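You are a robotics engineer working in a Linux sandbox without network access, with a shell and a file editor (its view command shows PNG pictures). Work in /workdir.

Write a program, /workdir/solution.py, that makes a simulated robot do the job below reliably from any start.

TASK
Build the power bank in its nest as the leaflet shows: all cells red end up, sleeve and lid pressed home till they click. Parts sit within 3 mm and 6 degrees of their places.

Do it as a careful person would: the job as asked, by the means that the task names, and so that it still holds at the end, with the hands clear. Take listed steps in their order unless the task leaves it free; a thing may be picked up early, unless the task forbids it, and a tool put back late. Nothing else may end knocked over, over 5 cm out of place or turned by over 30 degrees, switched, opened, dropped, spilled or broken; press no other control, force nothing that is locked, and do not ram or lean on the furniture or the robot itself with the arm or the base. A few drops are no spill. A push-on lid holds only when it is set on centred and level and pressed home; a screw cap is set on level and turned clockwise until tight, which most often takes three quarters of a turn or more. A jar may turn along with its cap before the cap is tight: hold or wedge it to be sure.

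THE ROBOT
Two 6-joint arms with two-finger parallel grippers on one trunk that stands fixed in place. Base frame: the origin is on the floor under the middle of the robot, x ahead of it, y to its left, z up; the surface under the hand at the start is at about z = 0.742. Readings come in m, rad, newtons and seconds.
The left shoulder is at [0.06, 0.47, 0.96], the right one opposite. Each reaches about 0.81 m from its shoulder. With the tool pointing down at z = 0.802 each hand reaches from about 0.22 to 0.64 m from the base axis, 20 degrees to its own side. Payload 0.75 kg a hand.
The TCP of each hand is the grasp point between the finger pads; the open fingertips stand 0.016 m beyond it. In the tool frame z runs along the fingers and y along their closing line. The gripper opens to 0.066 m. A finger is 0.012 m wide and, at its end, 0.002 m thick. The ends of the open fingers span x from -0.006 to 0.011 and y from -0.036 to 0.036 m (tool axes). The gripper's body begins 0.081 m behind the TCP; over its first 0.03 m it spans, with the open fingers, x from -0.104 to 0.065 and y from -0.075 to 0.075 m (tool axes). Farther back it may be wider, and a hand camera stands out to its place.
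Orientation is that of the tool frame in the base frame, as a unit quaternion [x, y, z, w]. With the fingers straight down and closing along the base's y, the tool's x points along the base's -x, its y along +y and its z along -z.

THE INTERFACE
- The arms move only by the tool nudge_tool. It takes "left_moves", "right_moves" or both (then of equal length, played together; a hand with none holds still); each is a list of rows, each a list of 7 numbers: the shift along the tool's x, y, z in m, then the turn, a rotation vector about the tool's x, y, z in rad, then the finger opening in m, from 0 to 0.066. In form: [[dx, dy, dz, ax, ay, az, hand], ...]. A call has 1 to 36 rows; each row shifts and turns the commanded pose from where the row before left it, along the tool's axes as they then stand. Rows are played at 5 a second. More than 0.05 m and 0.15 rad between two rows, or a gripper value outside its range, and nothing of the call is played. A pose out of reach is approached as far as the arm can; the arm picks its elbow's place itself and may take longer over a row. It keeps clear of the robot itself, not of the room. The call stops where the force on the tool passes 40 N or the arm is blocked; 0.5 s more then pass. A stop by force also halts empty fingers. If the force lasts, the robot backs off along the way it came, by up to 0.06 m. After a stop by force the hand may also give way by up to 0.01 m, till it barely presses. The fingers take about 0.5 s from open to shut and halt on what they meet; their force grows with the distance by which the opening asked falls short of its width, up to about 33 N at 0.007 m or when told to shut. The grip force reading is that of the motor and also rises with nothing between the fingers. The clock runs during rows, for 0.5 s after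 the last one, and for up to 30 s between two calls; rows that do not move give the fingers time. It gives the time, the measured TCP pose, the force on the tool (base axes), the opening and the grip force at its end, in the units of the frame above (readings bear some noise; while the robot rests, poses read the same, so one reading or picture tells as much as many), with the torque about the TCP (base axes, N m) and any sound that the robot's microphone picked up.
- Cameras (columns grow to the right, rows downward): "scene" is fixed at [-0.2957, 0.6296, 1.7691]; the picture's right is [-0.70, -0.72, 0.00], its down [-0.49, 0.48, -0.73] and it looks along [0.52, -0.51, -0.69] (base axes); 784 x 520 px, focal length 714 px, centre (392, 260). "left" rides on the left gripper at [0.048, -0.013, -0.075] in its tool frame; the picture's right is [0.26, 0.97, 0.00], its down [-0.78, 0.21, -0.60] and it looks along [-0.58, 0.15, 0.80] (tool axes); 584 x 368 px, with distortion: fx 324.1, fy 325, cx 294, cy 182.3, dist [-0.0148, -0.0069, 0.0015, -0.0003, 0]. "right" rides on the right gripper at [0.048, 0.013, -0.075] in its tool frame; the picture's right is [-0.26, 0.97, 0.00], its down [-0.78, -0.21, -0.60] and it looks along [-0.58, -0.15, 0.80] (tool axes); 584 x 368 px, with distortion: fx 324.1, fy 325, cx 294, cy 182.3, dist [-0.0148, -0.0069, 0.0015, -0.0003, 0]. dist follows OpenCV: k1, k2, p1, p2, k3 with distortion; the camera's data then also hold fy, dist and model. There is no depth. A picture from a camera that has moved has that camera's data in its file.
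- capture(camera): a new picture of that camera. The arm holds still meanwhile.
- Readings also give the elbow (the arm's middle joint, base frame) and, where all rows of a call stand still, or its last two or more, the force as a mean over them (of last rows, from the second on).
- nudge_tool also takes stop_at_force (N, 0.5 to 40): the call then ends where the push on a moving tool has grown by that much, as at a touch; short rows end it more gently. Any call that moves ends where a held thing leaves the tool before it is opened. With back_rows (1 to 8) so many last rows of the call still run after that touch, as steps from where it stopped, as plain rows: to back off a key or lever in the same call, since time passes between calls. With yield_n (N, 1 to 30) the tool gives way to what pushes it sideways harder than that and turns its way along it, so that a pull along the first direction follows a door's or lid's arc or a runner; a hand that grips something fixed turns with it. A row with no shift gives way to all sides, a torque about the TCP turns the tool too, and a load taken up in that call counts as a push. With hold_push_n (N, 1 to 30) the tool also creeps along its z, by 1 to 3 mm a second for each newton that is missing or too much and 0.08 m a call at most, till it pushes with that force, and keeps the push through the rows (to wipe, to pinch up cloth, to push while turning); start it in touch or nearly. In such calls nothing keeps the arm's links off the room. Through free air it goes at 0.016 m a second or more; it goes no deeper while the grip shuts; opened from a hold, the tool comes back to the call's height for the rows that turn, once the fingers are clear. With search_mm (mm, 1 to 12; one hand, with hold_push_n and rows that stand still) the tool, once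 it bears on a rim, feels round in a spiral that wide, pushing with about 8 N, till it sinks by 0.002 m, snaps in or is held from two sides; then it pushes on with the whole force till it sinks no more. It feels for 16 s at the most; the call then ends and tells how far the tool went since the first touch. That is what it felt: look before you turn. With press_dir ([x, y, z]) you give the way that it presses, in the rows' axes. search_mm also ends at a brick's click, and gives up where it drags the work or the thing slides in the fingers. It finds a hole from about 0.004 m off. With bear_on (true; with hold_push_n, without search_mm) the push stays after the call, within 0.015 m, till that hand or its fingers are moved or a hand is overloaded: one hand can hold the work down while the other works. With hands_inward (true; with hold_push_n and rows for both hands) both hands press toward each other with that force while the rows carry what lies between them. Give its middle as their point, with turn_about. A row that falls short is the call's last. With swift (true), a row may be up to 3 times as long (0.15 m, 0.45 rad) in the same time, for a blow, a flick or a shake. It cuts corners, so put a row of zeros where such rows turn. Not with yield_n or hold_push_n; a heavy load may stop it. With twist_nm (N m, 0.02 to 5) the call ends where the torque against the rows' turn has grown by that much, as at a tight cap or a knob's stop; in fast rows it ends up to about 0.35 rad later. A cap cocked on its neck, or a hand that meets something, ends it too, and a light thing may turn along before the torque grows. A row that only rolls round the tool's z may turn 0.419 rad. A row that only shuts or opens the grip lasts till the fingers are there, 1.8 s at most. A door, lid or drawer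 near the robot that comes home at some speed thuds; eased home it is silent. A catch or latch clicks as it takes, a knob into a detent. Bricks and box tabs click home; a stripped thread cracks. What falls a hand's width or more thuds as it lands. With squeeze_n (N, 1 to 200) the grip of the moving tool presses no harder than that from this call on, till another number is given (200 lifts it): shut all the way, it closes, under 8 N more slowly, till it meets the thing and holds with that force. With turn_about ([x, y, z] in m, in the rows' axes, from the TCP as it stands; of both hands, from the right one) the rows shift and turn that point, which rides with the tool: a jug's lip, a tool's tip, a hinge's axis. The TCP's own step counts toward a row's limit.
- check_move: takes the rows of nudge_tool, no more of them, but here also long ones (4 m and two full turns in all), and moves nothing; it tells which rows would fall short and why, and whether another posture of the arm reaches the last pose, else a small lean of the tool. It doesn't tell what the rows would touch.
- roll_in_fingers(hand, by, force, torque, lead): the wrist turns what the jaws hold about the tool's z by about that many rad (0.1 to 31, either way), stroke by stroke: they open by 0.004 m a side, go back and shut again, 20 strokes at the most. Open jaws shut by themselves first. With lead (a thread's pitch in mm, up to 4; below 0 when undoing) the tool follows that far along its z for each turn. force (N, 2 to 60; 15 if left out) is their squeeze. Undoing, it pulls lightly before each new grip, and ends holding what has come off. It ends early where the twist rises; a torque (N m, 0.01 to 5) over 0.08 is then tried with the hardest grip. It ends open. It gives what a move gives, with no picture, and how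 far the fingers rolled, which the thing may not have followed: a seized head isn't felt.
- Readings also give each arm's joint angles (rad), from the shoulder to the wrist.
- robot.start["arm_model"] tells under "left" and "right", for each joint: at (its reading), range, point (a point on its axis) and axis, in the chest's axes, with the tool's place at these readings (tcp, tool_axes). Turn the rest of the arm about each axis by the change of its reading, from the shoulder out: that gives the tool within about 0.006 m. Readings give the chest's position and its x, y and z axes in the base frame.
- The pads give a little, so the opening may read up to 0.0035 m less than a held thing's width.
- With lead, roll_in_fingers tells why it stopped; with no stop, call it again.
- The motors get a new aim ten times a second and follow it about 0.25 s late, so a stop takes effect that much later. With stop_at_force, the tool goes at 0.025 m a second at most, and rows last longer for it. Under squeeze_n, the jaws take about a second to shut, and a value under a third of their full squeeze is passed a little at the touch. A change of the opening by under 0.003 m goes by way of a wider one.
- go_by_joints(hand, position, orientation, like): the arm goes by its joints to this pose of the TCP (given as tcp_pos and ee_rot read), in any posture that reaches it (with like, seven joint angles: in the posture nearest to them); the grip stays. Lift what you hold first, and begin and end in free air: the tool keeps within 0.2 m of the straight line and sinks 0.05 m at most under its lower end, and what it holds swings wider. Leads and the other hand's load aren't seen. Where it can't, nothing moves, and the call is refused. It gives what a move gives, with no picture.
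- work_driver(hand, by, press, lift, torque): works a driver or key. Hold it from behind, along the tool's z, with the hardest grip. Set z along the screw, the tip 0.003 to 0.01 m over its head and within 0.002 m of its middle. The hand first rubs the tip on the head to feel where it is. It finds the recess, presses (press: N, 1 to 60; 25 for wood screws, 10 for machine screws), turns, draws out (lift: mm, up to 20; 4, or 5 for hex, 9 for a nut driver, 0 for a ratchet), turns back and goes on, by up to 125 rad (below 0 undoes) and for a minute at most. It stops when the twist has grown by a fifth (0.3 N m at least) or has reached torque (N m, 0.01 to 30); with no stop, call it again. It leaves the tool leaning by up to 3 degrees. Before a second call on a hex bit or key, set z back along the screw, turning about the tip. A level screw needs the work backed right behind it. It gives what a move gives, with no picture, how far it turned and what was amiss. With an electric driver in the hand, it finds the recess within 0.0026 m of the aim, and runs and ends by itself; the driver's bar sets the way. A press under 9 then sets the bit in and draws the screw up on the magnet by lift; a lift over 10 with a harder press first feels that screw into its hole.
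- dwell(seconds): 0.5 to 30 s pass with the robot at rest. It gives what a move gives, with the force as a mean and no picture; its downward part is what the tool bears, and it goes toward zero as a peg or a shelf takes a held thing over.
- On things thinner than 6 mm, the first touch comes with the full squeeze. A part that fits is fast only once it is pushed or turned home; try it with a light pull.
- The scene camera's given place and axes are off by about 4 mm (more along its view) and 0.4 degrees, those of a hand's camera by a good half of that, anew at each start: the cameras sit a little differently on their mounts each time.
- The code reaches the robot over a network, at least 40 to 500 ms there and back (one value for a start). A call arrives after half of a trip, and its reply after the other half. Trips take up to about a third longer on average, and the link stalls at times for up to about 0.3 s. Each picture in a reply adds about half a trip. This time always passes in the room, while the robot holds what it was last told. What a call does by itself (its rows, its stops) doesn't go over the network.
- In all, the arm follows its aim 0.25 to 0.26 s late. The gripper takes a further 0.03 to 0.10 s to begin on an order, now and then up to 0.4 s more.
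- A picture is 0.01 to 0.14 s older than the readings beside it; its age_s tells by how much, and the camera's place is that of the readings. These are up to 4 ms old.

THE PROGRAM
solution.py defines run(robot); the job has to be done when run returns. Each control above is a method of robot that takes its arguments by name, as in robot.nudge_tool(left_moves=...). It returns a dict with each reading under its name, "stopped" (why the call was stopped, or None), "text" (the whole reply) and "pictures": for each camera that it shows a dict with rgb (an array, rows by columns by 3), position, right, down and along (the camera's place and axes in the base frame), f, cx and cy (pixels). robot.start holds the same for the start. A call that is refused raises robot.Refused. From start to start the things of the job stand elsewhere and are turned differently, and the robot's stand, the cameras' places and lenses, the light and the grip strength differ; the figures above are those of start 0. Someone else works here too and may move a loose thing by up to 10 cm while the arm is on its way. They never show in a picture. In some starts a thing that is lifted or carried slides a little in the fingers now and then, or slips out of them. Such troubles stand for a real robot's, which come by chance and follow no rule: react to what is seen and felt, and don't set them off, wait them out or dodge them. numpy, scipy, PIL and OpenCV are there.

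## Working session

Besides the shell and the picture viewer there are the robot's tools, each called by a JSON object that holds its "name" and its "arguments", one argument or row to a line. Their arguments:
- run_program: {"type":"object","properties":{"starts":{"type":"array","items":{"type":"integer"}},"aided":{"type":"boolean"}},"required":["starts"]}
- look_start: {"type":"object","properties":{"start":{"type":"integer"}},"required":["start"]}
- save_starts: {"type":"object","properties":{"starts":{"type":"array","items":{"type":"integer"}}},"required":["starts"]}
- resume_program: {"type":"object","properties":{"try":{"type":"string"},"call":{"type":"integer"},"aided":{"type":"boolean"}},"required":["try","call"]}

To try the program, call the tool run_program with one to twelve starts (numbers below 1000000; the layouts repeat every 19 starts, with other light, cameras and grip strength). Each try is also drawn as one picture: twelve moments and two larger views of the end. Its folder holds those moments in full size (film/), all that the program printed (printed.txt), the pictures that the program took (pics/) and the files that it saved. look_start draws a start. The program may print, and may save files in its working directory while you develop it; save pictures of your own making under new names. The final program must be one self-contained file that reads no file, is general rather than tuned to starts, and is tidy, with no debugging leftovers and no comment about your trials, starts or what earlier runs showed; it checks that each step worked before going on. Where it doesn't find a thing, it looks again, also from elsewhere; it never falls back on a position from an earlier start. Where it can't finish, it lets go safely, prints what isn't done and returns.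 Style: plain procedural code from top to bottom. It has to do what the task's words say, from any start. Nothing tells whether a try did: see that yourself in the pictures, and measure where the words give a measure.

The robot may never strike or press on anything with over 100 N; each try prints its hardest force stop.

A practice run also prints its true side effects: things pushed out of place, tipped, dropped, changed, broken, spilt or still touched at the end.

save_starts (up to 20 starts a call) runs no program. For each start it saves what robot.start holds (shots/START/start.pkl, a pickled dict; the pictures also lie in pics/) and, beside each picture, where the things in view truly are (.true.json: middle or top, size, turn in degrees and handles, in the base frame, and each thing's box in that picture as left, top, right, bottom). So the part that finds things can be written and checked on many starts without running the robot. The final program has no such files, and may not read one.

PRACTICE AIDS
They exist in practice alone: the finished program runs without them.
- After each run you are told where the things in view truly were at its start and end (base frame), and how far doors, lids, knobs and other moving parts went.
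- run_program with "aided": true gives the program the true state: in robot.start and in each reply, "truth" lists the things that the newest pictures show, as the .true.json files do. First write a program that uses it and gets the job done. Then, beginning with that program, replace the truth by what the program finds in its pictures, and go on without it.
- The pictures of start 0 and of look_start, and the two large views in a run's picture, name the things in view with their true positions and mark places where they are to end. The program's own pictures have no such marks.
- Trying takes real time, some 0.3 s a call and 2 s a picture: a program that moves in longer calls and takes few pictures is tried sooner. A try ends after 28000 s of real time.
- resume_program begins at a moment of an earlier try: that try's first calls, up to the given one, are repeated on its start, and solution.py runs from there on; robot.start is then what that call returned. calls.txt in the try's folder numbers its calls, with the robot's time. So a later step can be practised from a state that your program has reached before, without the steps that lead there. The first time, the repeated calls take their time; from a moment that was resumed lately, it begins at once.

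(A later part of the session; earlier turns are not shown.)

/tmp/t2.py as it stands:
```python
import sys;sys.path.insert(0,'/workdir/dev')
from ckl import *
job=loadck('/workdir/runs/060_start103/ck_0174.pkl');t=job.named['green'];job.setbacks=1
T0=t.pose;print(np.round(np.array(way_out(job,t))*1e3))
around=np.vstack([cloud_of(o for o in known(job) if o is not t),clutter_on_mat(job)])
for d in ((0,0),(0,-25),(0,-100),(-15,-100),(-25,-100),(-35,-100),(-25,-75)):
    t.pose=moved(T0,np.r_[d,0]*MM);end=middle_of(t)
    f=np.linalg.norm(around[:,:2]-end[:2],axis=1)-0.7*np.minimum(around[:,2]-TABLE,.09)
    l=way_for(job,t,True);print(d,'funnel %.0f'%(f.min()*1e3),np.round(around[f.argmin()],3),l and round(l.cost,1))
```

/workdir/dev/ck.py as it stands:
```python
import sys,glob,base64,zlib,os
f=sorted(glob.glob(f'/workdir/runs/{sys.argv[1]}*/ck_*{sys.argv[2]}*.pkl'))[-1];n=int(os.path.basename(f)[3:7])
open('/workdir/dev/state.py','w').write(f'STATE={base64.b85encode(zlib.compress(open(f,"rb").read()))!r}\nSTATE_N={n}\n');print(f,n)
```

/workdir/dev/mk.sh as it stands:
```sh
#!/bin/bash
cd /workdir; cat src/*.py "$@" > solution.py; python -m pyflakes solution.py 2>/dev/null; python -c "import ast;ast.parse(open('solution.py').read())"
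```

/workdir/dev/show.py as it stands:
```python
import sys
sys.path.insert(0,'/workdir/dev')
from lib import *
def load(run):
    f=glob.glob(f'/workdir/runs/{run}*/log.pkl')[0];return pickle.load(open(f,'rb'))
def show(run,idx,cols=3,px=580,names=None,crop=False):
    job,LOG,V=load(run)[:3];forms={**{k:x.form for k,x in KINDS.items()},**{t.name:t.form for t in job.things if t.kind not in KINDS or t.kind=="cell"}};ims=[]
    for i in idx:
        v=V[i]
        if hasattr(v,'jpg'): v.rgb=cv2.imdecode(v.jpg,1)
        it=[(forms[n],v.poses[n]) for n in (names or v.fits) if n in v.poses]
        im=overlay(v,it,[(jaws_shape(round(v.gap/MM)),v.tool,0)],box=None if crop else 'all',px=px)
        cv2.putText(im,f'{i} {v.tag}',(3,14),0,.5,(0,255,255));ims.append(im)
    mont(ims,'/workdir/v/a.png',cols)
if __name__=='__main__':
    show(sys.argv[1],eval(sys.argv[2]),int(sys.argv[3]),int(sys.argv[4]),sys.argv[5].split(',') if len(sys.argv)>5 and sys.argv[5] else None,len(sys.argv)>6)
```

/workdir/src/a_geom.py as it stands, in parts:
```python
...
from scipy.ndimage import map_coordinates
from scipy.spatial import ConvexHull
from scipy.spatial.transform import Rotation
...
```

```bash
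cd /workdir; sed -i 's/from scipy.spatial import ConvexHull/from scipy.spatial import ConvexHull, KDTree/' src/a_geom.py; sed -i 's/cKDTree/KDTree/' src/o_main.py; dev/mk.sh dev/h2.py; python /tmp/t2.py; ls runs/060_start103; cat dev/h2.py
```

```text
[[ -0. -25.   0.]
 [ -0. -25.   0.]
 [-25.   0.   0.]]
(0, 0) funnel -2 [ 0.58 -0.05  0.83] None
(0, -25) funnel -2 [ 0.58 -0.07  0.83] None
(0, -100) funnel -3 [ 0.58 -0.14  0.83] None
(-15, -100) funnel 12 [ 0.58 -0.14  0.83] None
(-25, -100) funnel 22 [ 0.58 -0.14  0.83] 8.5
(-35, -100) funnel 20 [ 0.47 -0.14  0.74] 6.0
(-25, -75) funnel 22 [ 0.58 -0.12  0.83] 8.1
calls.txt
ck_0089.pkl
ck_0127.pkl
ck_0141.pkl
ck_0167.pkl
ck_0174.pkl
ck_0201.pkl
ck_0207.pkl
ck_0239.pkl
ck_0247.pkl
ck_0248.pkl
dbg.txt
film
film.png
log.pkl
pics
printed.txt
solution.py
import pickle,time,traceback
np.set_printoptions(precision=2,suppress=True,linewidth=200)
SC=np.repeat([MM,DEG],3)
LOG=[];VIEWS=[];STATE=None;JOB=[];SUM=[]
f1=lambda v,s=1e3:' '.join('%.1f'%(x*s) for x in v)
_out=open('dbg.txt','w')
def D(*a):
    j=JOB[0] if JOB else None
    print(f'[{j.robot.n if j else 0}]',*a,file=_out,flush=True)
_print=print
def print(*a,**k):
    if not k: D('!!',*a)
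    _print(*a,**k)
_steer=steer
def steer(job,arm,miss,sink,free=False):
    LOG.append((arm.hand,arm.aim.copy(),arm.joints.copy(),miss,bearing(arm)));D('      ',f1(miss),'p %.1f'%(bearing(arm)*1e3),'s %.1f'%(sink*1e3),'F' if free else '',f1((arm.aim-arm.joints)[:3]));_steer(job,arm,miss,sink,free)
_bd=bear_down
def bear_down(job,arm,anchor,force):
    _bd(job,arm,anchor,force);t=load_of(job,arm);pl=t and t.kind in SEATS and seat_under(job,t)
    D('      push',force,f1(step_between(pose_at(pl),pose_of(t))/SC,1) if pl else f1(apply(tool_pose(arm),TIP)),'p %.1f'%(bearing(arm)*1e3),'F',f1(job.reply[arm.hand+'_wrist_force'],1),'lead',f1(arm.aim-arm.joints),'dq',f1(arm.joints-anchor))
def tau(job,arm): return -jacobian(arm.hand,arm.joints)[1].T@np.r_[job.reply[arm.hand+'_wrist_force'],job.reply[arm.hand+'_moment']]
_look=look
def look(job,arm,things):
    before={t.name:t.pose for t in things};v=_look(job,arm,things)
    VIEWS.append(Record(tag='',hand=arm.hand,jpg=cv2.imencode('.jpg',v.rgb,[1,97,cv2.IMWRITE_JPEG_SAMPLING_FACTOR,cv2.IMWRITE_JPEG_SAMPLING_FACTOR_444])[1],stated=v.stated,pose=v.pose,focal=v.focal,centre=v.centre,dist=v.dist,faint=v.faint,joints=arm.joints,gap=arm.gap,tool=tool_pose(arm),tint=arm.tint,mount=arm.mount,poses={t.name:pose_of(t) for t in known(job)},held=[t.name for t in job.things if t.holder],fits={n:f and (f.support,f.shown) for n,f in v.fits.items()}))
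    D(f'  look{len(VIEWS)-1}{arm.hand[0]}:',' '.join(f'{n}{"" if f.counts else "?"} {f.support:.2f}/{f.shown:.1f}/{size(job.named[n].pose[:3,3]-before[n][:3,3])*1e3:.1f}' for n,f in v.fits.items() if f))
    LAST[:]=[v];return v
LAST=[]
_pl=press_lid
def press_lid(job,lid,most):
    D('== press lid',most);SUM.append('P');return _pl(job,lid,most)
_ps=press_sleeve
def press_sleeve(job,t,most):
    D('== press sleeve',most);SUM.append('S');return _ps(job,t,most)
_sin=stands_in_nest
def stands_in_nest(job):
    r=_sin(job);D('  NEST',r,f1(step_between(job.named['nest'].pose,job.named['lid'].pose)/SC,1));return r
_inspect=inspect
def inspect(job,arm,t,place):
    _inspect(job,arm,t,place);v=LAST[0]
    if t.kind in ('blue','red','button','sleeve'):
        ref=job.named['sleeve' if t.kind=='sleeve' else 'cap'];fr=locate(v,ref.form,ref.pose,spread_of(1,.7),blinds_for(job,v,ref));R=fr.pose if fr and t.kind=='sleeve' else ref.pose
        for n in ('cage','blue','red','button'):
            o=job.named[n]
            if o.built:
                f=locate(v,o.form,o.pose,spread_of((1.5,1.5,.3),(.3,.3,1.5)),blinds_for(job,v,o))
                if f and f.shown>.2:
                    d=f.pose[:3,3]-R[:3,3];D('  OFF',t.kind,n,f1(d),'yaw %.1f'%((((yaw_of(f.pose)-yaw_of(R))/DEG+90)%180)-90),'%.2f/%.1f'%(f.support,f.shown))
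                    if t.kind=='sleeve' and n=='red': SUM.append('[red '+f1(d[:2])+']')
def where(t): return f'{t.name} at {f1(middle_of(t))} yaw {yaw_of(pose_of(t))/DEG:.0f} tilt {tilt_of(pose_of(t))/DEG:.0f}'
_lose=lose
def lose(job,t): D('  LOSE',where(t));_lose(job,t)
_discover=discover
def discover(job,view):
    b={t.name for t in known(job)};_discover(job,view)
    for t in known(job):
        if t.name not in b: D('  FOUND',where(t));VIEWS[-1].poses[t.name]=t.pose;VIEWS[-1].fits[t.name]=None
_face=face
def face(job,target,d,thing=None):
    a=_face(job,target,d,thing);D('  face',f1(target),thing and thing.name,a and a.hand);return a
_way_for=way_for
def way_for(job,t,to_seat,ob=None):
    t0=time.process_time();leg=_way_for(job,t,to_seat,ob)
    D('  way',t.name,'held' if t.holder else '','seat' if to_seat else 'aside','free' if ob else '',leg and f'{leg.arm.hand} cost {leg.cost:.1f} final {leg.final} tilt {np.arccos(-leg.tool[2,2])/DEG:.0f} camup {leg.tool[2,0]>0} tip {f1(apply(leg.grip,TIP))} lift {leg.place.lift*1e3:.0f} to {f1(pose_at(leg.place)[:3,3])}','t %.1f'%(time.process_time()-t0));return leg
_carry=carry
def carry(job,leg):
    D('==',where(leg.thing),leg.arm.hand,'final',leg.final,'t %.0f'%job.reply['t']);SUM.append(leg.thing.name.replace('ell ','')+('' if leg.place.base else '~'));_carry(job,leg)
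_pick_up=pick_up
def pick_up(job,arm,t,grip):
    _pick_up(job,arm,t,grip);D('  held',f1(step_between(inv(grip),t.pose)/SC,1),'gap',arm.gap)
_put_down=put_down
def put_down(job,arm,t,place,spin):
    _put_down(job,arm,t,place,spin);D('  at',f1(step_between(pose_at(place)@spin,pose_of(t))/SC,1),'lift',place.lift,'p %.1f'%(bearing(arm)*1e3))
_slide=slide
def slide(job,t,shift):
    D('== slide',where(t),np.round(np.array(shift)[:,:2]*1e3).tolist());SUM.append('slide');return _slide(job,t,shift)
_afs=allow_for_swing
def allow_for_swing(job,v,t):
    b=t.pose;_afs(job,v,t)
    if t.pose is not b: D('  SWUNG',f1(step_between(b,t.pose)/SC,1))
_track=track
def track(job,v,t,bl,*a):
    f=_track(job,v,t,bl,*a)
    if t.holder and t.slot and f and VIEWS: VIEWS[-1].poses[t.name]=pose_of(t);VIEWS[-1].fits[t.name]=(f.support,f.shown);D(f'    load {f.support:.2f}/{f.shown:.1f}',f.counts)
    return f
_sits_in=sits_in
def sits_in(t,T,place):
    r=_sits_in(t,T,place);D('  sits',r,f1(step_between(pose_at(place),T)/SC,1));return r
_get_ready=get_ready
def get_ready(job):
    checkpoint(job);_get_ready(job)
class Counted:
    def __init__(s,r,n=0): s.r=r;s.n=n;s.start=r.start;s.Refused=r.Refused
    def __getattr__(s,k):
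        f=getattr(s.r,k)
        def g(**kw):
            s.n+=1
            try: r=f(**kw)
            except s.Refused as e: D('   REFUSED',k,e);raise
            if r.get('heard'): D('   heard',r['heard']);SUM.append('<'+r['heard']+'>')
            if r.get('stopped'): D('   STOP',r['stopped'],'|',r['text'][:300].replace('\n',' '))
            elif 'reach' in r.get('text',''): D('   TEXT',r['text'][:300].replace('\n',' '))
            return r
        return g
_begin=begin
def checkpoint(job):
    r=job.robot;job.robot=None;rep=job.reply;job.reply={k:v for k,v in rep.items() if k!='pictures'}
    keep=[(t.form,t.cloud) for t in job.things]
    for t in job.things: t.form=t.cloud=None
    pickle.dump(job,open(f'ck_{r.n:04d}.pkl','wb'))
    for t,k in zip(job.things,keep): t.form,t.cloud=k
    job.robot=r;job.reply=rep
def restore(robot):
    import base64,zlib
    job=pickle.loads(zlib.decompress(base64.b85decode(STATE)));job.robot=Counted(robot,STATE_N);vars(job).setdefault('pops',0)
    for t in job.things:
        vars(t).update(vars(KINDS.get(t.kind) or kind(leaflet_shape(),'pale')))
        for k,x in dict(fallen=False,lay=False,ends_seen=1).items(): vars(t).setdefault(k,x)
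    return job
def begin(robot):
    JOB.append(_begin(Counted(robot)));return JOB[0]
_run=run
def run(robot):
    try:
        if STATE:
            job=restore(robot);JOB.append(job);sl=job.named['sleeve']
            if sl.built and not hasattr(sl,'seat'): sl.built=False;sl.seat=seats_for(job,'sleeve')[0];sl.built=True
            left=build(job);finish(job);print('left',left)
        else: _run(robot)
    except Exception: print(traceback.format_exc()[-900:])
    finally:
        job=JOB[0];print(' '.join(SUM),'| calls',job.robot.n,'views',len(VIEWS),'cpu %.0f'%time.process_time(),'MB',__import__('resource').getrusage(0).ru_maxrss//1024);job.robot=None;job.reply=None
        pickle.dump((job,LOG,VIEWS),open('log.pkl','wb'))
```

```bash
cd /workdir; grep -n "\[1[23][0-9]\]\|\[14[0-9]\]" runs/060_start103/dbg.txt | grep -v "^[0-9]*:\[[0-9]*\]        " | head -40; python dev/ck.py 060_start103 0127; dev/mk.sh dev/h2.py dev/state.py
```

```text
86:[120]   at -0.8 0.6 -1.2 0.9 -0.3 0.1 lift 0.0 p -2.4
87:[127]   look32l: nest 0.83/0.8/0.0 cap 0.68/1.0/0.7
88:[127]   sits True -0.5 0.5 0.2 -0.6 -1.3 0.1
89:[127]   way green  seat  right cost 5.3 final True tilt 20 camup True tip 0.0 0.0 0.2 lift 11 to 455.6 -4.4 756.3 t 0.9
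90:[127] == green at 449.1 -158.1 755.6 yaw 86 tilt 0 right final True t 209
91:[131]   look33r: green 0.91/1.0/0.2 blue 0.96/1.0/0.0 sleeve? 0.55/0.2/0.0 button 0.89/0.7/0.0
92:[134]   look34r: green 0.95/0.9/0.0 blue 0.95/0.6/0.1 sleeve? 0.41/0.1/0.1
96:[140]   look35r: 
97:[140]     load 0.90/0.9 True
98:[140]   held 0.2 -0.1 0.9 0.1 -0.3 0.1 gap 0.0445
99:[140]   way green held seat  right cost 4.2 final True tilt 20 camup True tip -0.5 -0.1 0.9 lift 11 to 455.6 -4.4 756.3 t 0.2
100:[141]    heard thud
101:[141]    STOP stopped in row 9 (right hand): the held thing left the tool; the commanded pose is now the measured one | t: 235.3 left_tcp_pos: [0.2757, 0.4468, 1.0093] left_ee_rot: [0.05, 0.996, -0.002, 0.068] left_wrist_force: [0.5, 0.4, 1.3] left_moment: [-0.06, 0.26, -0.01] left_opening: 0.0655 left_finger_force: 0.1 left_joint angles: [0.11, -0.553, 0.0, 2.257, -0.003, 1.306, 0.01] left_elbow: [-0.0471, 0.482, 1.
102:[141] !! Setback: the right arm did not get there (stopped in row 9 (right hand): the held thing left the tool; the commanded pose is now the measured one).
103:[141]   LOSE green at 471.2 -22.4 872.1 yaw 89 tilt 6
104:[144]   face 520.0 -30.0 747.0 None right
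105:[145]   look36r: nest 0.98/0.5/0.1 cell 5 0.84/0.5/0.1
106:[145]   FOUND green at 524.1 -43.2 751.2 yaw 90 tilt 157
107:[147]   face 524.1 -43.2 751.2 green right
108:[148]   look37r: nest 0.92/0.5/0.2 stand 1.00/0.4/0.1 lid 0.99/0.2/0.5 green 0.82/0.8/0.5 cell 1 0.60/0.7/0.4 cell 4 0.72/0.7/0.8 cell 5 0.84/1.0/0.1
109:[148]   way green  seat  None t 1.8
110:[148]   way green  seat  None t 1.7
111:[148]   way green  seat free None t 1.7
112:[148] == slide green at 523.7 -43.5 751.1 yaw 89 tilt 157 -39.8 -4.0 0.0
/workdir/runs/060_start103/ck_0127.pkl 127
```

```bash
cd /workdir; python dev/ck.py 060_start103 0141; dev/mk.sh dev/h2.py dev/state.py
```

```text
/workdir/runs/060_start103/ck_0141.pkl 141
```

{"name": "resume_program", "arguments": {
  "try": "060_start103",
  "call": 141
}}

```text
start 103: the program ran to its end; ended at 1277 s after 810 calls; force stops 1, the hardest at 40 N; side effects: none; picture: runs/061_start103/film.png
truly, at the start (base frame, m): bottom cap middle [0.367, 0.374, 0.749], turned -179.0 degrees; green contact board middle [0.444, -0.153, 0.756], turned -93.0 degrees; cell cage middle [0.341, 0.153, 0.782], turned 174.0 degrees; cell middle [0.608, 0.377, 0.772], turned -45.0 degrees; cell middle [0.345, 0.312, 0.774], turned 64.0 degrees; cell middle [0.397, 0.29, 0.774], turned -68.0 degrees; cell middle [0.461, 0.211, 0.779], turned 31.0 degrees; cell middle [0.498, 0.077, 0.774], turned -96.0 degrees; cell middle [0.306, 0.038, 0.774], turned 36.0 degrees; blue contact board middle [0.438, -0.252, 0.759], turned -93.0 degrees; red control board middle [0.432, -0.352, 0.76], turned -93.0 degrees; power button middle [0.515, -0.3, 0.748], turned 126.0 degrees; sleeve middle [0.334, -0.147, 0.781], turned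 58.0 degrees; port lid middle [0.369, 0.027, 0.749], turned 84.0 degrees; cell stand middle [0.46, 0.231, 0.753], turned -89.0 degrees; board rest middle [0.438, -0.252, 0.748], turned -93.0 degrees
truly, at the end (base frame, m): red control board middle [0.451, 0.0, 0.836], turned -89.0 degrees; power button middle [0.439, 0.0, 0.84], turned 58.0 degrees; sleeve middle [0.45, 0.0, 0.795], turned -89.0 degrees; port lid middle [0.45, 0.0, 0.839], turned -89.0 degrees; charger middle [0.293, -0.675, 0.753], turned -90.0 degrees; cable box middle [0.39, -0.675, 0.749], turned -92.0 degrees; board rest middle [0.418, -0.253, 0.748], turned -85.0 degrees; cell stand middle [0.46, 0.231, 0.753], turned -90.0 degrees
Setback: no way is found to take the green to its place.
Setback: no way is found to take the green to its place.
Setback: the right arm did not get there (stopped in row 1 (right hand): the force on the tool passed its limit at 40 N (the readings are from after the stop); the commanded pose is now the measured one).
Setback: the right arm did not get there (stopped in row 6 (right hand): the held thing left the tool; the commanded pose is now the measured one).
Setback: no way is found to take the green to its place.
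Setback: no way is found to take the green to its place.
left []
slide green slide green cage c3 c2 c6 c4 c1 c5 blue red button sleeve <snap> [red -0.8 0.5] lid~ lid <snap> | calls 951 views 119 cpu 122 MB 206
```

```bash
cd /workdir; grep -v "^\[[0-9]*\]        " runs/061_start103/dbg.txt | cut -c1-260 | head -120
```

```text
[141]   LOSE green at 471.2 -22.4 872.1 yaw 89 tilt 6
[144]   face 510.0 -20.0 747.0 None right
[145]   look0r: nest 0.98/0.5/0.2 cell 5 0.84/0.9/0.1
[145]   FOUND green at 524.8 -43.2 752.1 yaw 91 tilt 157
[147]   face 524.8 -43.2 752.1 green right
[148]   look1r: nest 0.92/0.5/0.1 stand 1.00/0.4/0.2 lid 1.00/0.2/0.3 green 0.84/0.7/1.4 cell 1 0.73/0.9/0.2 cell 4 0.72/0.7/1.1 cell 5 0.79/1.0/0.1
[148]   way green  seat  None t 2.2
[148]   way green  seat  None t 2.2
[148]   way green  seat free None t 2.0
[148] !! Setback: no way is found to take the green to its place.
[151]   face 523.9 -43.2 751.0 green left
[152]   look2l: nest 0.96/0.2/0.0 green 0.88/0.5/6.3 cell 5 0.87/0.4/0.1
[155]   face 527.1 -46.5 746.6 green right
[156]   look3r: nest 0.95/0.3/0.1 green 0.86/0.6/6.5 cell 5 0.57/0.2/0.1
[156]   way green  seat  None t 2.1
[156]   way green  seat  None t 2.2
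[156]   way green  seat free None t 2.0
[156] == slide green at 523.8 -43.4 751.4 yaw 90 tilt 157 [[-0.0, -25.0], [-0.0, -25.0], [-25.0, 0.0]]
[159]   look4r: green 0.95/0.4/0.5
[185]   LOSE green at 523.4 -43.7 751.5 yaw 90 tilt 158
[185] !! Setback: no way is found to take the green to its place.
[187]   face 510.0 -60.0 747.0 None right
[188]   look5r: nest 0.97/0.6/0.0 lid? 1.00/0.1/0.0
[188]   FOUND green at 511.9 -98.0 742.3 yaw -112 tilt 0
[190]   face 511.9 -98.0 742.3 green right
[191]   look6r: nest 0.91/0.5/0.1 stand 0.99/0.8/0.7 cage 0.81/0.5/0.1 lid? 0.99/0.1/0.2 green 0.98/0.9/0.5 cell 1 0.55/0.6/0.1 cell 3 0.79/1.0/0.4 cell 4 0.76/0.8/0.4 cell 5 0.70/1.0/0.1 cell 6 0.77/1.0/2.7
[191]   way green  seat  right cost 8.8 final True tilt 24 camup True tip 16.0 0.0 0.5 lift 13 to 455.6 -4.6 756.3 t 0.8
[191] == green at 511.5 -97.9 742.7 yaw -112 tilt 0 right final True t 333
[194]   look7r: nest 0.83/0.4/0.0 green 0.97/0.8/0.3
[197]   look8r: nest 0.93/0.2/0.0 green 0.95/0.7/0.1
[211]    STOP stopped in row 1 (right hand): the force on the tool passed its limit at 40 N (the readings are from after the stop); the commanded pose is now the measured one | t: 357.2 left_tcp_pos: [0.2739, 0.4498, 1.0093] left_ee_rot: [0.048, 0.996, -0.005,
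[211] !! Setback: the right arm did not get there (stopped in row 1 (right hand): the force on the tool passed its limit at 40 N (the readings are from after the stop); the commanded pose is now the measured one).
[212]    STOP stopped in row 6 (right hand): the held thing left the tool; the commanded pose is now the measured one | t: 359.3 left_tcp_pos: [0.2739, 0.4498, 1.0094] left_ee_rot: [0.048, 0.996, -0.005, 0.071] left_wrist_force: [0.0, 0.1, -0.3] left_moment: [
[212] !! Setback: the right arm did not get there (stopped in row 6 (right hand): the held thing left the tool; the commanded pose is now the measured one).
[215]   face 511.2 -98.0 742.5 green right
[216]   look9r: nest 0.98/0.2/0.0 green 0.96/0.8/8.5 blue 0.97/0.3/4.4 button 0.75/1.0/0.4
[216]   way green  seat  None t 3.4
[216]   way green  seat free None t 2.7
[216] !! Setback: no way is found to take the green to its place.
[218]   face 519.7 -98.5 744.5 green right
[219]   look10r: nest 0.86/0.5/0.2 lid? 1.00/0.1/0.2 green 0.99/0.8/1.5 blue 0.94/1.0/1.8 red? 0.81/0.1/0.2 button 0.77/1.0/0.4
[219]   way green  seat  None t 3.5
[219]   way green  seat free None t 2.9
[219] == slide green at 520.1 -99.0 744.7 yaw -114 tilt 4 [[-18.0, -18.0], [-18.0, -18.0]]
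[223]   look11r: nest 0.77/0.5/0.2 green 0.97/0.8/0.9
[242]   LOSE green at 520.2 -99.2 743.8 yaw -114 tilt 4
[242] !! Setback: no way is found to take the green to its place.
[244]   face 500.0 -100.0 747.0 None right
[245]   look12r: nest 0.97/0.7/0.0 lid 0.89/0.5/0.1 button 0.84/0.5/0.2
[245]   FOUND green at 487.3 -130.8 742.3 yaw -111 tilt 0
[247]   face 487.3 -130.8 742.3 green right
[248]   look13r: nest 0.87/0.9/0.1 stand 0.99/0.5/0.2 cage 0.90/0.9/0.1 lid 0.95/0.7/0.3 green 0.99/1.0/0.6 cell 3? 0.90/0.1/0.1 cell 5 0.79/1.0/0.7 cell 6? 0.96/0.1/0.1
[248]   way green  seat  right cost 6.3 final True tilt 16 camup True tip 0.0 0.0 -0.1 lift 11 to 455.7 -5.0 756.5 t 0.2
[248] == green at 487.0 -130.8 742.8 yaw -111 tilt 0 right final True t 432
[251]   look14r: nest 0.96/0.2/0.0 green 0.97/1.0/0.3 blue? 0.46/0.5/0.0
[254]   look15r: nest? 1.00/0.1/0.0 green 0.96/1.0/0.0
[269]   look16r: 
[269]     load 0.89/0.9 True
[269]   held -0.3 -0.2 1.9 0.4 -1.1 -1.0 gap 0.0445
[269]   way green held seat  right cost 4.2 final True tilt 17 camup True tip 0.3 0.2 1.8 lift 10 to 455.7 -5.0 756.5 t 0.2
[272]   look17r: nest 0.96/0.2/0.0
[272]     load 0.84/0.9 True
[275]   look18r: nest 0.91/0.3/0.0 cap? 0.76/0.1/0.0
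[275]     load 0.91/0.9 True
[280]     load 0.83/0.9 True
[280]   look19r: green 0.83/0.9/0.1 nest 0.85/0.4/0.0 cap? 0.82/0.1/0.0
[283]     load 0.91/0.9 True
[283]   look20r: green 0.91/0.9/0.0 nest 0.83/0.4/0.0 cap 0.67/0.2/0.7
[299]   at 1.3 0.7 9.4 0.4 0.5 0.0 lift 0.0095 p -4.1
[305]   look21r: nest 0.93/0.8/0.1 cap 0.67/1.0/0.5 green 0.93/1.0/1.0
[305]   sits True 0.4 -0.1 -0.8 -0.3 0.8 0.1
[305]   way cage  seat  left cost 3.4 final True tilt 20 camup True tip 0.0 0.0 19.7 lift 0 to 455.7 -5.1 758.1 t 0.2
[305] == cage at 348.5 148.9 782.0 yaw -7 tilt 0 left final True t 494
[309]   look22l: nest? 0.99/0.1/0.1 stand 0.98/0.6/0.8 cage 0.84/1.0/0.9 lid? 0.97/0.1/0.1 cell 2 0.89/0.4/0.2 cell 3 0.78/1.0/1.5 cell 4 0.72/0.8/1.0 cell 5 0.89/0.9/0.1
[312]   look23l: nest? 1.00/0.1/0.3 stand 0.98/0.5/0.5 cage 0.96/1.0/0.8 lid? 1.00/0.1/0.3 cell 2 0.97/0.2/0.1 cell 3 0.73/0.4/0.8 cell 4 0.82/0.5/0.6 cell 5 0.88/0.4/0.5
[326]   look24l: 
[326]     load 0.94/0.9 True
[326]   held -0.2 0.1 -0.3 -0.1 -0.1 -0.2 gap 0.0447
[326]   way cage held seat  left cost 2.7 final True tilt 20 camup True tip -0.3 -0.1 19.4 lift 0 to 455.7 -4.8 758.1 t 0.2
[329]   look25l: nest? 0.87/0.1/0.0 cap 0.58/0.3/1.1
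[329]     load 0.91/0.9 True
[332]   look26l: nest? 0.96/0.1/0.0 cap? 0.63/0.1/0.0
[332]     load 0.92/0.9 True
[336]     load 0.94/0.9 True
[336]   look27l: cage 0.94/0.9/0.0 nest 0.89/0.2/0.0
[349]   look28l: nest? 0.95/0.1/0.0 cap? 0.69/0.1/0.0
[349]     load 0.91/0.9 True
[352]     load 0.88/0.9 True
[352]   look29l: cage 0.88/0.9/0.0 nest 0.96/0.2/0.0
[365]   look30l: nest? 0.95/0.1/0.0 cap? 0.53/0.1/0.0
[365]     load 0.92/0.9 True
[375]     load 0.93/0.9 True
[375]   look31l: cage 0.93/0.9/0.0 nest 0.95/0.2/0.0
[390]   look32l: nest? 1.00/0.1/0.0 cap 0.63/0.2/0.2
[390]     load 0.90/0.9 True
[396]     load 0.90/0.9 True
[396]   look33l: cage 0.90/0.9/0.0 nest 0.90/0.2/0.0
[410]   at -0.8 -1.6 0.7 -0.4 -0.4 0.4 lift 0.0 p 3.9
[417]   look34l: nest 0.80/0.7/0.0 cap? 0.99/0.1/0.0 cage 0.90/1.0/1.5
[417]   sits True -0.8 -1.0 0.7 0.6 0.8 0.3
[417]   way cell 1  seat  left cost 4.4 final True tilt 20 camup False tip 0.7 -1.2 52.2 lift 10 to 445.6 16.6 759.3 t 0.6
[417]   way cell 2  seat  left cost 4.2 final True tilt 20 camup False tip -1.2 -0.7 52.2 lift 10 to 445.6 16.6 759.3 t 0.5
[417]   way cell 3  seat  left cost 4.0 final True tilt 20 camup False tip -1.4 0.0 52.2 lift 10 to 445.6 16.6 759.3 t 0.5
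[417]   way cell 4  seat  left cost 4.2 final True tilt 20 camup False tip -0.7 -1.2 52.2 lift 10 to 445.6 16.6 759.3 t 0.6
[417]   way cell 5  seat  left cost 4.5 final True tilt 20 camup False tip 0.7 -1.2 52.2 lift 10 to 445.6 16.6 759.3 t 0.6
[417]   way cell 6  seat  left cost 4.1 final True tilt 20 camup False tip -1.0 -1.0 52.2 lift 10 to 445.6 16.6 759.3 t 0.6
[417] == cell 3 at 353.0 309.0 774.1 yaw 3 tilt 0 left final True t 613
[421]   look35l: cell 3 0.92/0.6/1.6
[424]   look36l: cell 3 0.81/0.8/0.5
[433]   look37l: 
[433]     load 0.79/0.9 True
[433]   held -1.6 1.1 -2.2 -1.2 -0.6 -0.1 gap 0.017
[433]   way cell 3 held seat  left cost 3.4 final True tilt 20 camup False tip -1.1 0.1 49.6 lift 10 to 445.5 16.6 759.3 t 0.5
[436]   look38l: nest? 0.99/0.1/0.0 cage 0.89/0.4/0.4
[436]     load 0.77/0.9 True
[439]   look39l: nest 0.98/0.2/0.0 cage 0.96/0.5/0.1
[439]     load 0.73/0.9 True
[443]     load 0.74/0.9 True
[443]   look40l: cell 3 0.74/0.9/0.1 nest 0.97/0.2/0.0 cage 0.94/0.5/0.0
[454]   at -0.5 -0.2 10.1 0.2 0.3 0.1 lift 0.01 p -1.8
```

View /workdir/runs/061_start103/film.png

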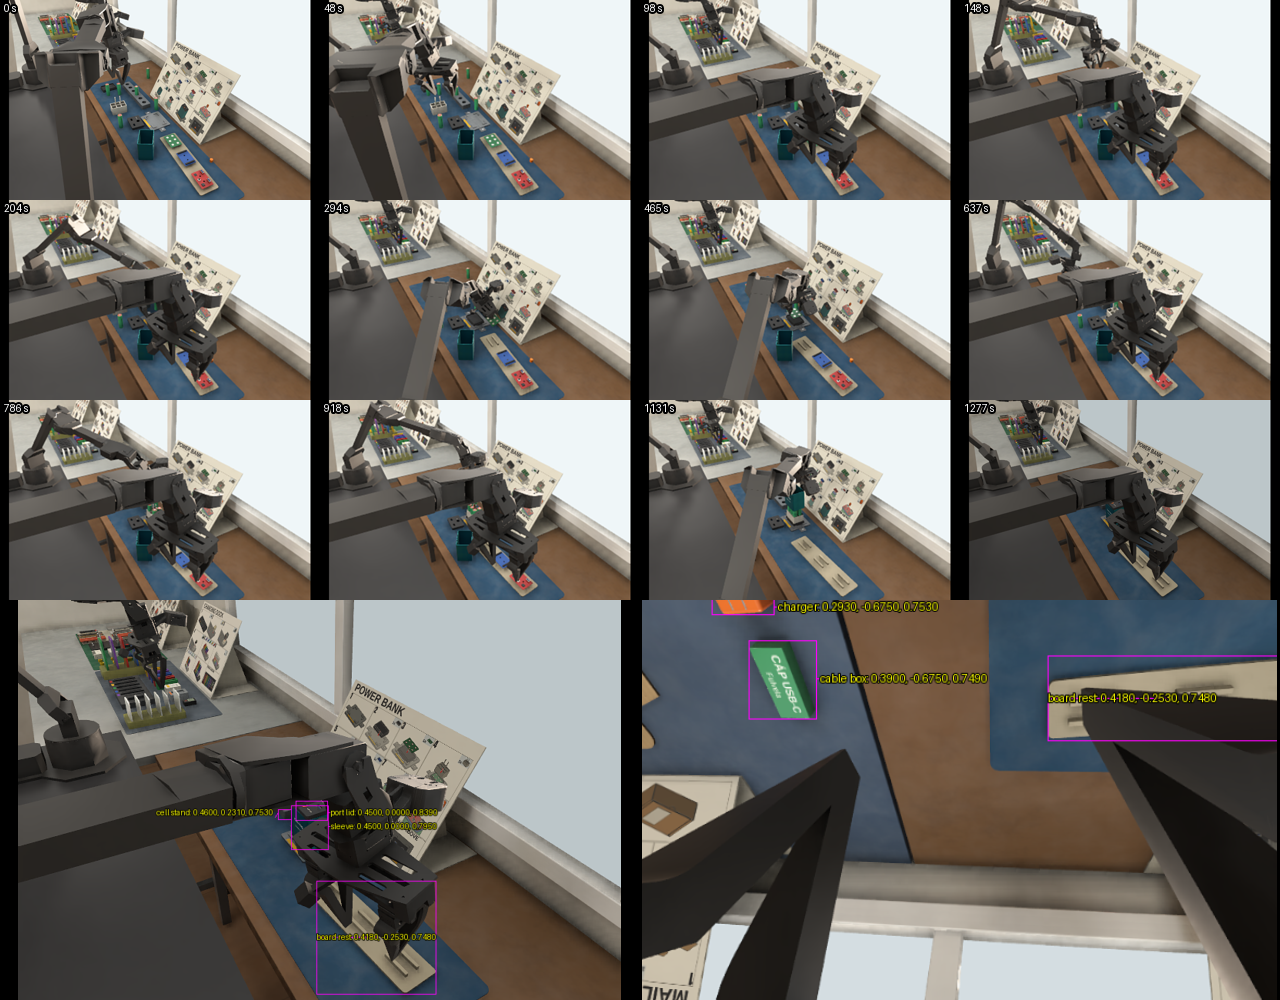

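```bash
cd /workdir; grep "^\[\(19[7-9]\|20[0-9]\|21[0-2]\)\]" runs/061_start103/dbg.txt | cut -c1-900; python dev/show.py 061_start103 "[1,4,6,7,8,9]" 3 520
```

```text
[197]   look8r: nest 0.93/0.2/0.0 green 0.95/0.7/0.1
[197]        1.5 1.0 -14.3 p -5.8 s 6.1 F 0.1 -4.8 -17.1
[198]        -0.7 -0.6 -8.2 p -5.9 s 3.1 F -0.0 -4.0 -20.3
[199]        -1.1 -0.9 -5.5 p -5.5 s 0.0 F -0.2 -6.1 -14.8
[200]        -1.6 -1.4 -5.8 p -5.2 s 0.0 F -0.6 -8.5 -9.6
[201]        -1.6 -1.5 -5.2 p -5.8 s 0.0 F -2.0 -13.0 -3.8
[202]        1.1 -0.0 -2.5 p -8.5 s 2.5 F -3.0 -20.7 2.0
[203]        1.0 -0.1 -2.5 p -6.0 s 2.5 F -3.2 -13.3 -3.9
[204]        1.0 -0.1 -2.4 p -3.6 s 2.5 F -4.9 -5.5 -9.9
[205]        0.8 -0.4 -2.5 p -1.0 s 2.5 F -6.2 2.2 -15.7
[206]        0.7 -0.6 -2.5 p 1.5 s 2.5 F -6.7 7.8 -17.5
[207]        0.3 -0.7 -2.4 p 3.9 s 2.5 F -7.6 12.3 -17.4
[208]        0.1 -0.5 -2.0 p 6.1 s 1.9 F -7.1 16.3 -17.3
[209]        -0.2 -0.6 -2.0 p 8.0 s 0.0 F -7.0 19.5 -16.5
[211]    STOP stopped in row 1 (right hand): the force on the tool passed its limit at 40 N (the readings are from after the stop); the commanded pose is now the measured one | t: 357.2 left_tcp_pos: [0.2739, 0.4498, 1.0093] left_ee_rot: [0.048, 0.996, -0.005, 0.071] left_wrist_force: [-0.1, -0.2, 0.1] left_mean force: [0.57, -0.32, -0.08] left_moment: [0.0, -0.04, 0.0] left_opening: 0.0655 left_finger_force: 0.1 left_joint angles: [0.089, -0.567, 0.0, 2.265, 0.005, 1.302,
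[211] !! Setback: the right arm did not get there (stopped in row 1 (right hand): the force on the tool passed its limit at 40 N (the readings are from after the stop); the commanded pose is now the measured one).
[212]    STOP stopped in row 6 (right hand): the held thing left the tool; the commanded pose is now the measured one | t: 359.3 left_tcp_pos: [0.2739, 0.4498, 1.0094] left_ee_rot: [0.048, 0.996, -0.005, 0.071] left_wrist_force: [0.0, 0.1, -0.3] left_moment: [0.0, 0.0, -0.04] left_opening: 0.0655 left_finger_force: 0.1 left_joint angles: [0.089, -0.567, 0.0, 2.265, 0.005, 1.302, -0.009] left_elbow: [-0.0508, 0.4801, 
[212] !! Setback: the right arm did not get there (stopped in row 6 (right hand): the held thing left the tool; the commanded pose is now the measured one).
```

View /workdir/v/a.png

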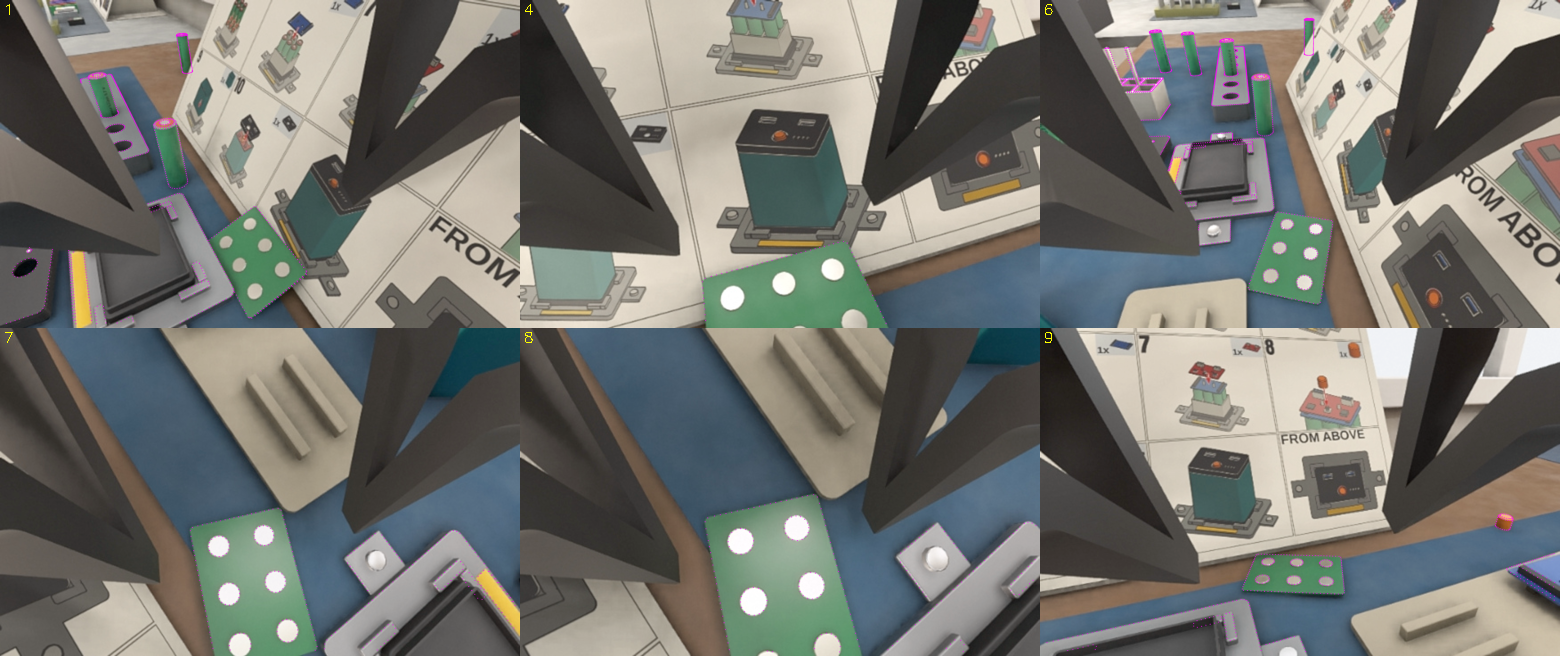

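```bash
cd /workdir; cat src/c_parts.py
```

```text
# ----------------------------------------------------------------------------
# The kit, the things around it and the gripper, as shapes.
# ----------------------------------------------------------------------------

TABLE, MAT, BARE_TABLE = 0.742, 0.7415, 0.7395
SIDES = (1, -1)
POCKETS = [(x, y) for x in (-22, 0, 22) for y in (-11, 11)]
SWITCH = (0, -11.5)
TIP = np.array([3.6, 0, 16.0]) * MM
TIP_HALF_WIDTH = 4.9 * MM
WIDE_OPEN = 66 * MM


def block(x, y, length, width, radius, z0, z1, inside=EITHER, weight=1.0):
    return solid(x, y, length, width, radius, z0, z1) + rim(x, y, length, width, radius, z1, inside, weight)


def cylinder(diameter, height, weight=1.0):
    radius = diameter / 2
    return (block(0, 0, diameter, diameter, radius, 0, height, EITHER, weight) + ring(0, 0, diameter, 0)
            + flanks(0, 0, diameter, diameter, radius, 0, height))


def board(length, width):
    return block(0, 0, length, width, 2.3, 0, 1.6) + underside(rim(0, 0, length, width, 2.3, 0))


def nest_shape():
    """The nest's origin is the middle of its plate's top; the yellow stripe lies toward -y."""
    pieces = block(0, 0, 110, 92, 5, -6.5, -0.9, BRIGHTER) + rim(0, -40.35, 60.6, 8.3, 0, 0)
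    for k in SIDES:
        pieces += solid(k * 66, 0, 22, 23.5, 0, -6.5, -3.7) + solid(k * 68, 0, 9, 9, 4.5, -3.7, -1)
        pieces += line((k * 77, -11, -3.7), (k * 77, 11, -3.7), (-k, 0, 0), BRIGHTER)
        for m in SIDES:
            pieces += line((k * 57, m * 11.75, -3.7), (k * 76, m * 11.75, -3.7), (0, -m, 0), BRIGHTER)
            pieces += block(k * 41.8, m * 23.65, 4.75, 18.8, 0, 0, 3.2, BRIGHTER, 0.5)
            pieces += block(k * 30.7, m * 30.55, 14.7, 4.75, 0, 0, 3.2, BRIGHTER, 0.5)
    return shape(pieces)


def cap_shape():
    return shape(block(0, 0, 76, 54, 3.5, 0, 7) + rim(0, 0, 76, 54, 3.5, 0, EITHER, 0.5)
                 + rim(0, 0, 72.3, 50.2, 2.2, 13) + rim(0, 0, 69.4, 47.5, 0, 13, DARKER)
                 + rim(0, 0, 69.4, 47.5, 0, 7, BRIGHTER, 0.5) + walls(72.3, 50.2, 1.4, 7, 13, 1))


def green_shape():
    pieces = board(67.5, 45.6)
    for x, y in POCKETS:
        pieces += ring(x, y, 9.5, 2.46, BRIGHTER)
    return shape(pieces)


def cage_shape():
    pieces = (rim(0, 0, 68, 46, 2.5, 36, BRIGHTER) + rim(0, 0, 68, 46, 2.5, 0, BRIGHTER, 0.3)
              + flanks(0, 0, 68, 46, 2.5, 0, 36, BRIGHTER) + walls(68, 46, 2.3, 0, 36, 2)
              + solid(0, 0, 66, 2.6, 0, 0, 36))
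    for x, y in POCKETS:
        pieces += rim(x, y, 19.35, 19.35, 0, 36, DARKER) + underside(rim(x, y, 19.35, 19.35, 0, 0, DARKER))
    for k in SIDES:
        pieces += solid(k * 11, 0, 2.6, 44, 0, 0, 36) + block(k * 11, 0, 4, 4, 2, 36, 79.5, BRIGHTER)
        pieces += flanks(k * 11, 0, 4, 4, 2, 36, 79, EITHER, 0.7)
    return shape(pieces)


def cell_shape():
    return shape(cylinder(18.3, 63.6, 0.5) + block(0, 0, 15.65, 15.65, 7.825, 63.6, 64.5, EITHER, 2)
                 + ring(0, 0, 8, 65))


def blue_shape():
    pieces = board(66, 44)
    for k in SIDES:
        pieces += ring(k * 11, 0, 5.6, 1.6, DARKER, 2) + block(k * 27, 0, 4.9, 36, 0, 1.6, 6.7)
        pieces += rim(k * 27, 0, 4.9, 36, 0, 1.6, DARKER, 0.5) + underside(ring(k * 11, 0, 5.6, 0))
    for x, y in POCKETS:
        pieces += underside(ring(x, y, 9.5, -0.9, BRIGHTER))
    return shape(pieces)


def red_shape():
    pieces = (board(66, 44) + block(-22, -11, 9.5, 9.5, 0, 1.6, 2.4)
              + block(22, -11, 9, 9, 0, 1.6, 5.7) + block(*SWITCH, 7.9, 7.9, 0, 1.6, 3.65, BRIGHTER)
              + block(*SWITCH, 4.8, 4.8, 2.4, 3.65, 7.35, DARKER))
    for k in SIDES:
        pieces += ring(k * 11, 0, 5.55, 1.6, DARKER, 2) + block(k * 19, 12, 14.7, 7.25, 0, 1.6, 10.1, BRIGHTER)
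        pieces += underside(ring(k * 11, 0, 5.55, 0))
    return shape(pieces)


def button_shape():
    return shape(cylinder(12, 10) + block(0, 0, 9.9, 9.9, 4.95, 10, 11.5) + underside(ring(0, 0, 10, 0, DARKER)))


def sleeve_shape():
    return shape(rim(0, 0, 76, 53.9, 4.2, 79.4, BRIGHTER) + rim(0, 0, 72.75, 50.7, 2.7, 79.4, DARKER)
                 + rim(0, 0, 76, 53.9, 4.2, 0, EITHER, 0.7) + flanks(0, 0, 76, 53.9, 4.2, 0, 79.4)
                 + rim(0, 0, 72.75, 50.7, 2.7, 0) + walls(76, 54, 1.6, 0, 79.4, 3))


def lid_shape():
    def holes(z, inside):
        return ring(*SWITCH, 14.5, z, inside) + rim(19, 12, 15.25, 7.8, 0, z, inside) + rim(-19, 12, 15.25, 7.8, 0, z, inside)

    pieces = (block(0, 0, 76, 54, 4.3, 11.4, 13) + holes(13, DARKER) + walls(76, 54, 3.2, 4, 11.4, 3)
              + walls(72.3, 50.2, 1.4, 0, 4, 1))
    pieces += underside(holes(11.3, EITHER) + rim(0, 0, 76, 54, 4.3, 4, EITHER, 0.5) + rim(0, 0, 72.3, 50.2, 2.2, 0, EITHER, 0.3)
                        + rim(0, 0, 69.4, 47.5, 0, 0, DARKER) + rim(0, 0, 69.4, 47.5, 0, 11.3, BRIGHTER, 0.3))
    for k in range(4):
        pieces += ring(14.2 + 4.57 * k, -12, 2.9, 13, BRIGHTER)
    return shape(pieces)


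def stand_shape():
    pieces = block(0, 0, 250, 44, 5, 0, 23)
    for k in range(6):
        pieces += ring(40 * k - 100, 0, 20, 23, DARKER)
    return shape(pieces)


def leaflet_shape():
    """A leaning card whose printed face looks toward -y, with some room to spare round it."""
    return shape(hull([(k * 214, y, z) for k in SIDES for y, z in ((-100, 0), (96, 0), (52, 266))]))


def finger_solids(side, gap):
    """A finger's blade and its root, in the tool frame; `gap` is the opening in millimetres."""
    blade = [(-1.3, 0, 16), (8.5, 0, 16), (-1.3, 2.2, 16), (8.5, 2.2, 16), (-26, 6.4, -50), (22, 6.4, -50),
             (-22, 27, -50), (22, 27, -50), (-16, 21.5, -30), (17.8, 21.5, -30)]
    root = [(x, y, z) for x, z in ((-26, -50), (-22, -78), (22, -78), (31, -56), (31, -46), (20, -34))
            for y in (6.4, 28)]
    return [piece for part in (blade, root) for piece in hull([(x, side * (y + gap / 2), z) for x, y, z in part])]


@lru_cache(64)
def jaws_shape(gap):
    pieces = []
    for k in SIDES:
        y = k * gap / 2
        pieces += finger_solids(k, gap)
        pieces += line((-1.3, y - k * 0.1, 16), (-14.05, y + k * 3.35, -20), (0.3, k, 0), DARKER)
        pieces += line((8.52, y + k * 2.2, 16), (14.85, y + k * 15.25, -15), (-1, 0, -0.3), DARKER)
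        pieces += line((-0.3, y - k * 0.1, 16), (7.5, y - k * 0.1, 16), (0, k, -1), DARKER, 2)
    return shape(pieces)


def hand_shape():
    """The gripper without its fingers: rail, camera, front bracket and wrist."""
    return shape(solid(-3, 0, 68, 152, 0, -108, -75) + solid(48, 0, 38, 50, 0, -100, -67)
                 + solid(-82, 0, 74, 52, 0, -145, -94) + solid(-12, 0, 76, 76, 0, -215, -105))


HAND = hand_shape()
DECK = shape(solid(0, 0, 370, 1300, 0, 800, 838) + solid(0, 470, 350, 150, 0, 820, 915)
             + solid(0, -470, 350, 150, 0, 820, 915))


def kind(form, colour, width=0, height=0, tips=(), folds=1, fair=0.6, good=0.75, foot=(-0.5, 1), marks=()):
    """A part's body has this `width` and `height`, and is gripped with the fingertips at one of the
    heights `tips`. It looks the same after 1 / `folds` of a turn. A fit needs a support of `fair` where
    the thing is expected, and of `good` elsewhere. `foot` is its likely height over the mat with the
    doubt of that, and `marks` are points of a telling colour."""
    return Record(form=form, cloud=cloud_on(form), colour=colour, width=width * MM, height=height * MM,
                  tips=np.array(tips) * MM, folds=folds, fair=fair, good=good, foot=np.array(foot) * MM, marks=marks)


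def dots(colour, xs, ys, z):
    return [(colour, np.array([(x, y, z) for x in xs for y in ys]) * MM)]


ROUND = 24
KINDS = {
    "nest": kind(nest_shape(), "grey", good=0.7, foot=(6.4, 0.5), marks=dots("yellow", (-20, 0, 20), (-40.4,), 0)),
    "stand": kind(stand_shape(), "grey", folds=2, good=0.87),
    "cage": kind(cage_shape(), "grey", 46, 36, (18,), 2, good=0.82),
    "lid": kind(lid_shape(), "dark", 54, 13, (5.5,), fair=0.5),
    "green": kind(green_shape(), "green", 45.6, 1.6, (-1.5,), 2, foot=(12, 4)),
    "blue": kind(blue_shape(), "blue", 44, 1.6, (-3, 0, -1.5), 2, good=0.68, foot=(13, 4)),
    "red": kind(red_shape(), "red", 44, 1.6, (-2.5, 0, -1.5), foot=(12, 4)),
    "sleeve": kind(sleeve_shape(), "teal", 54, 79.4, (55, 35), 2, good=0.65),
    "cap": kind(cap_shape(), "dark", 54, 13, (2.5, 4.5), 2, fair=0.42, good=0.62),
    "cell": kind(cell_shape(), "green", 18.3, 65, (52, 44, 34, 16), ROUND, fair=0.5, good=0.66, foot=(1.5, 3),
                 marks=dots("red", (-4.2, 4.2), (-4.2, 4.2), 64.5)),
    "button": kind(button_shape(), "orange", 12, 11.5, (4,), ROUND, fair=0.5, good=0.66),
}
```

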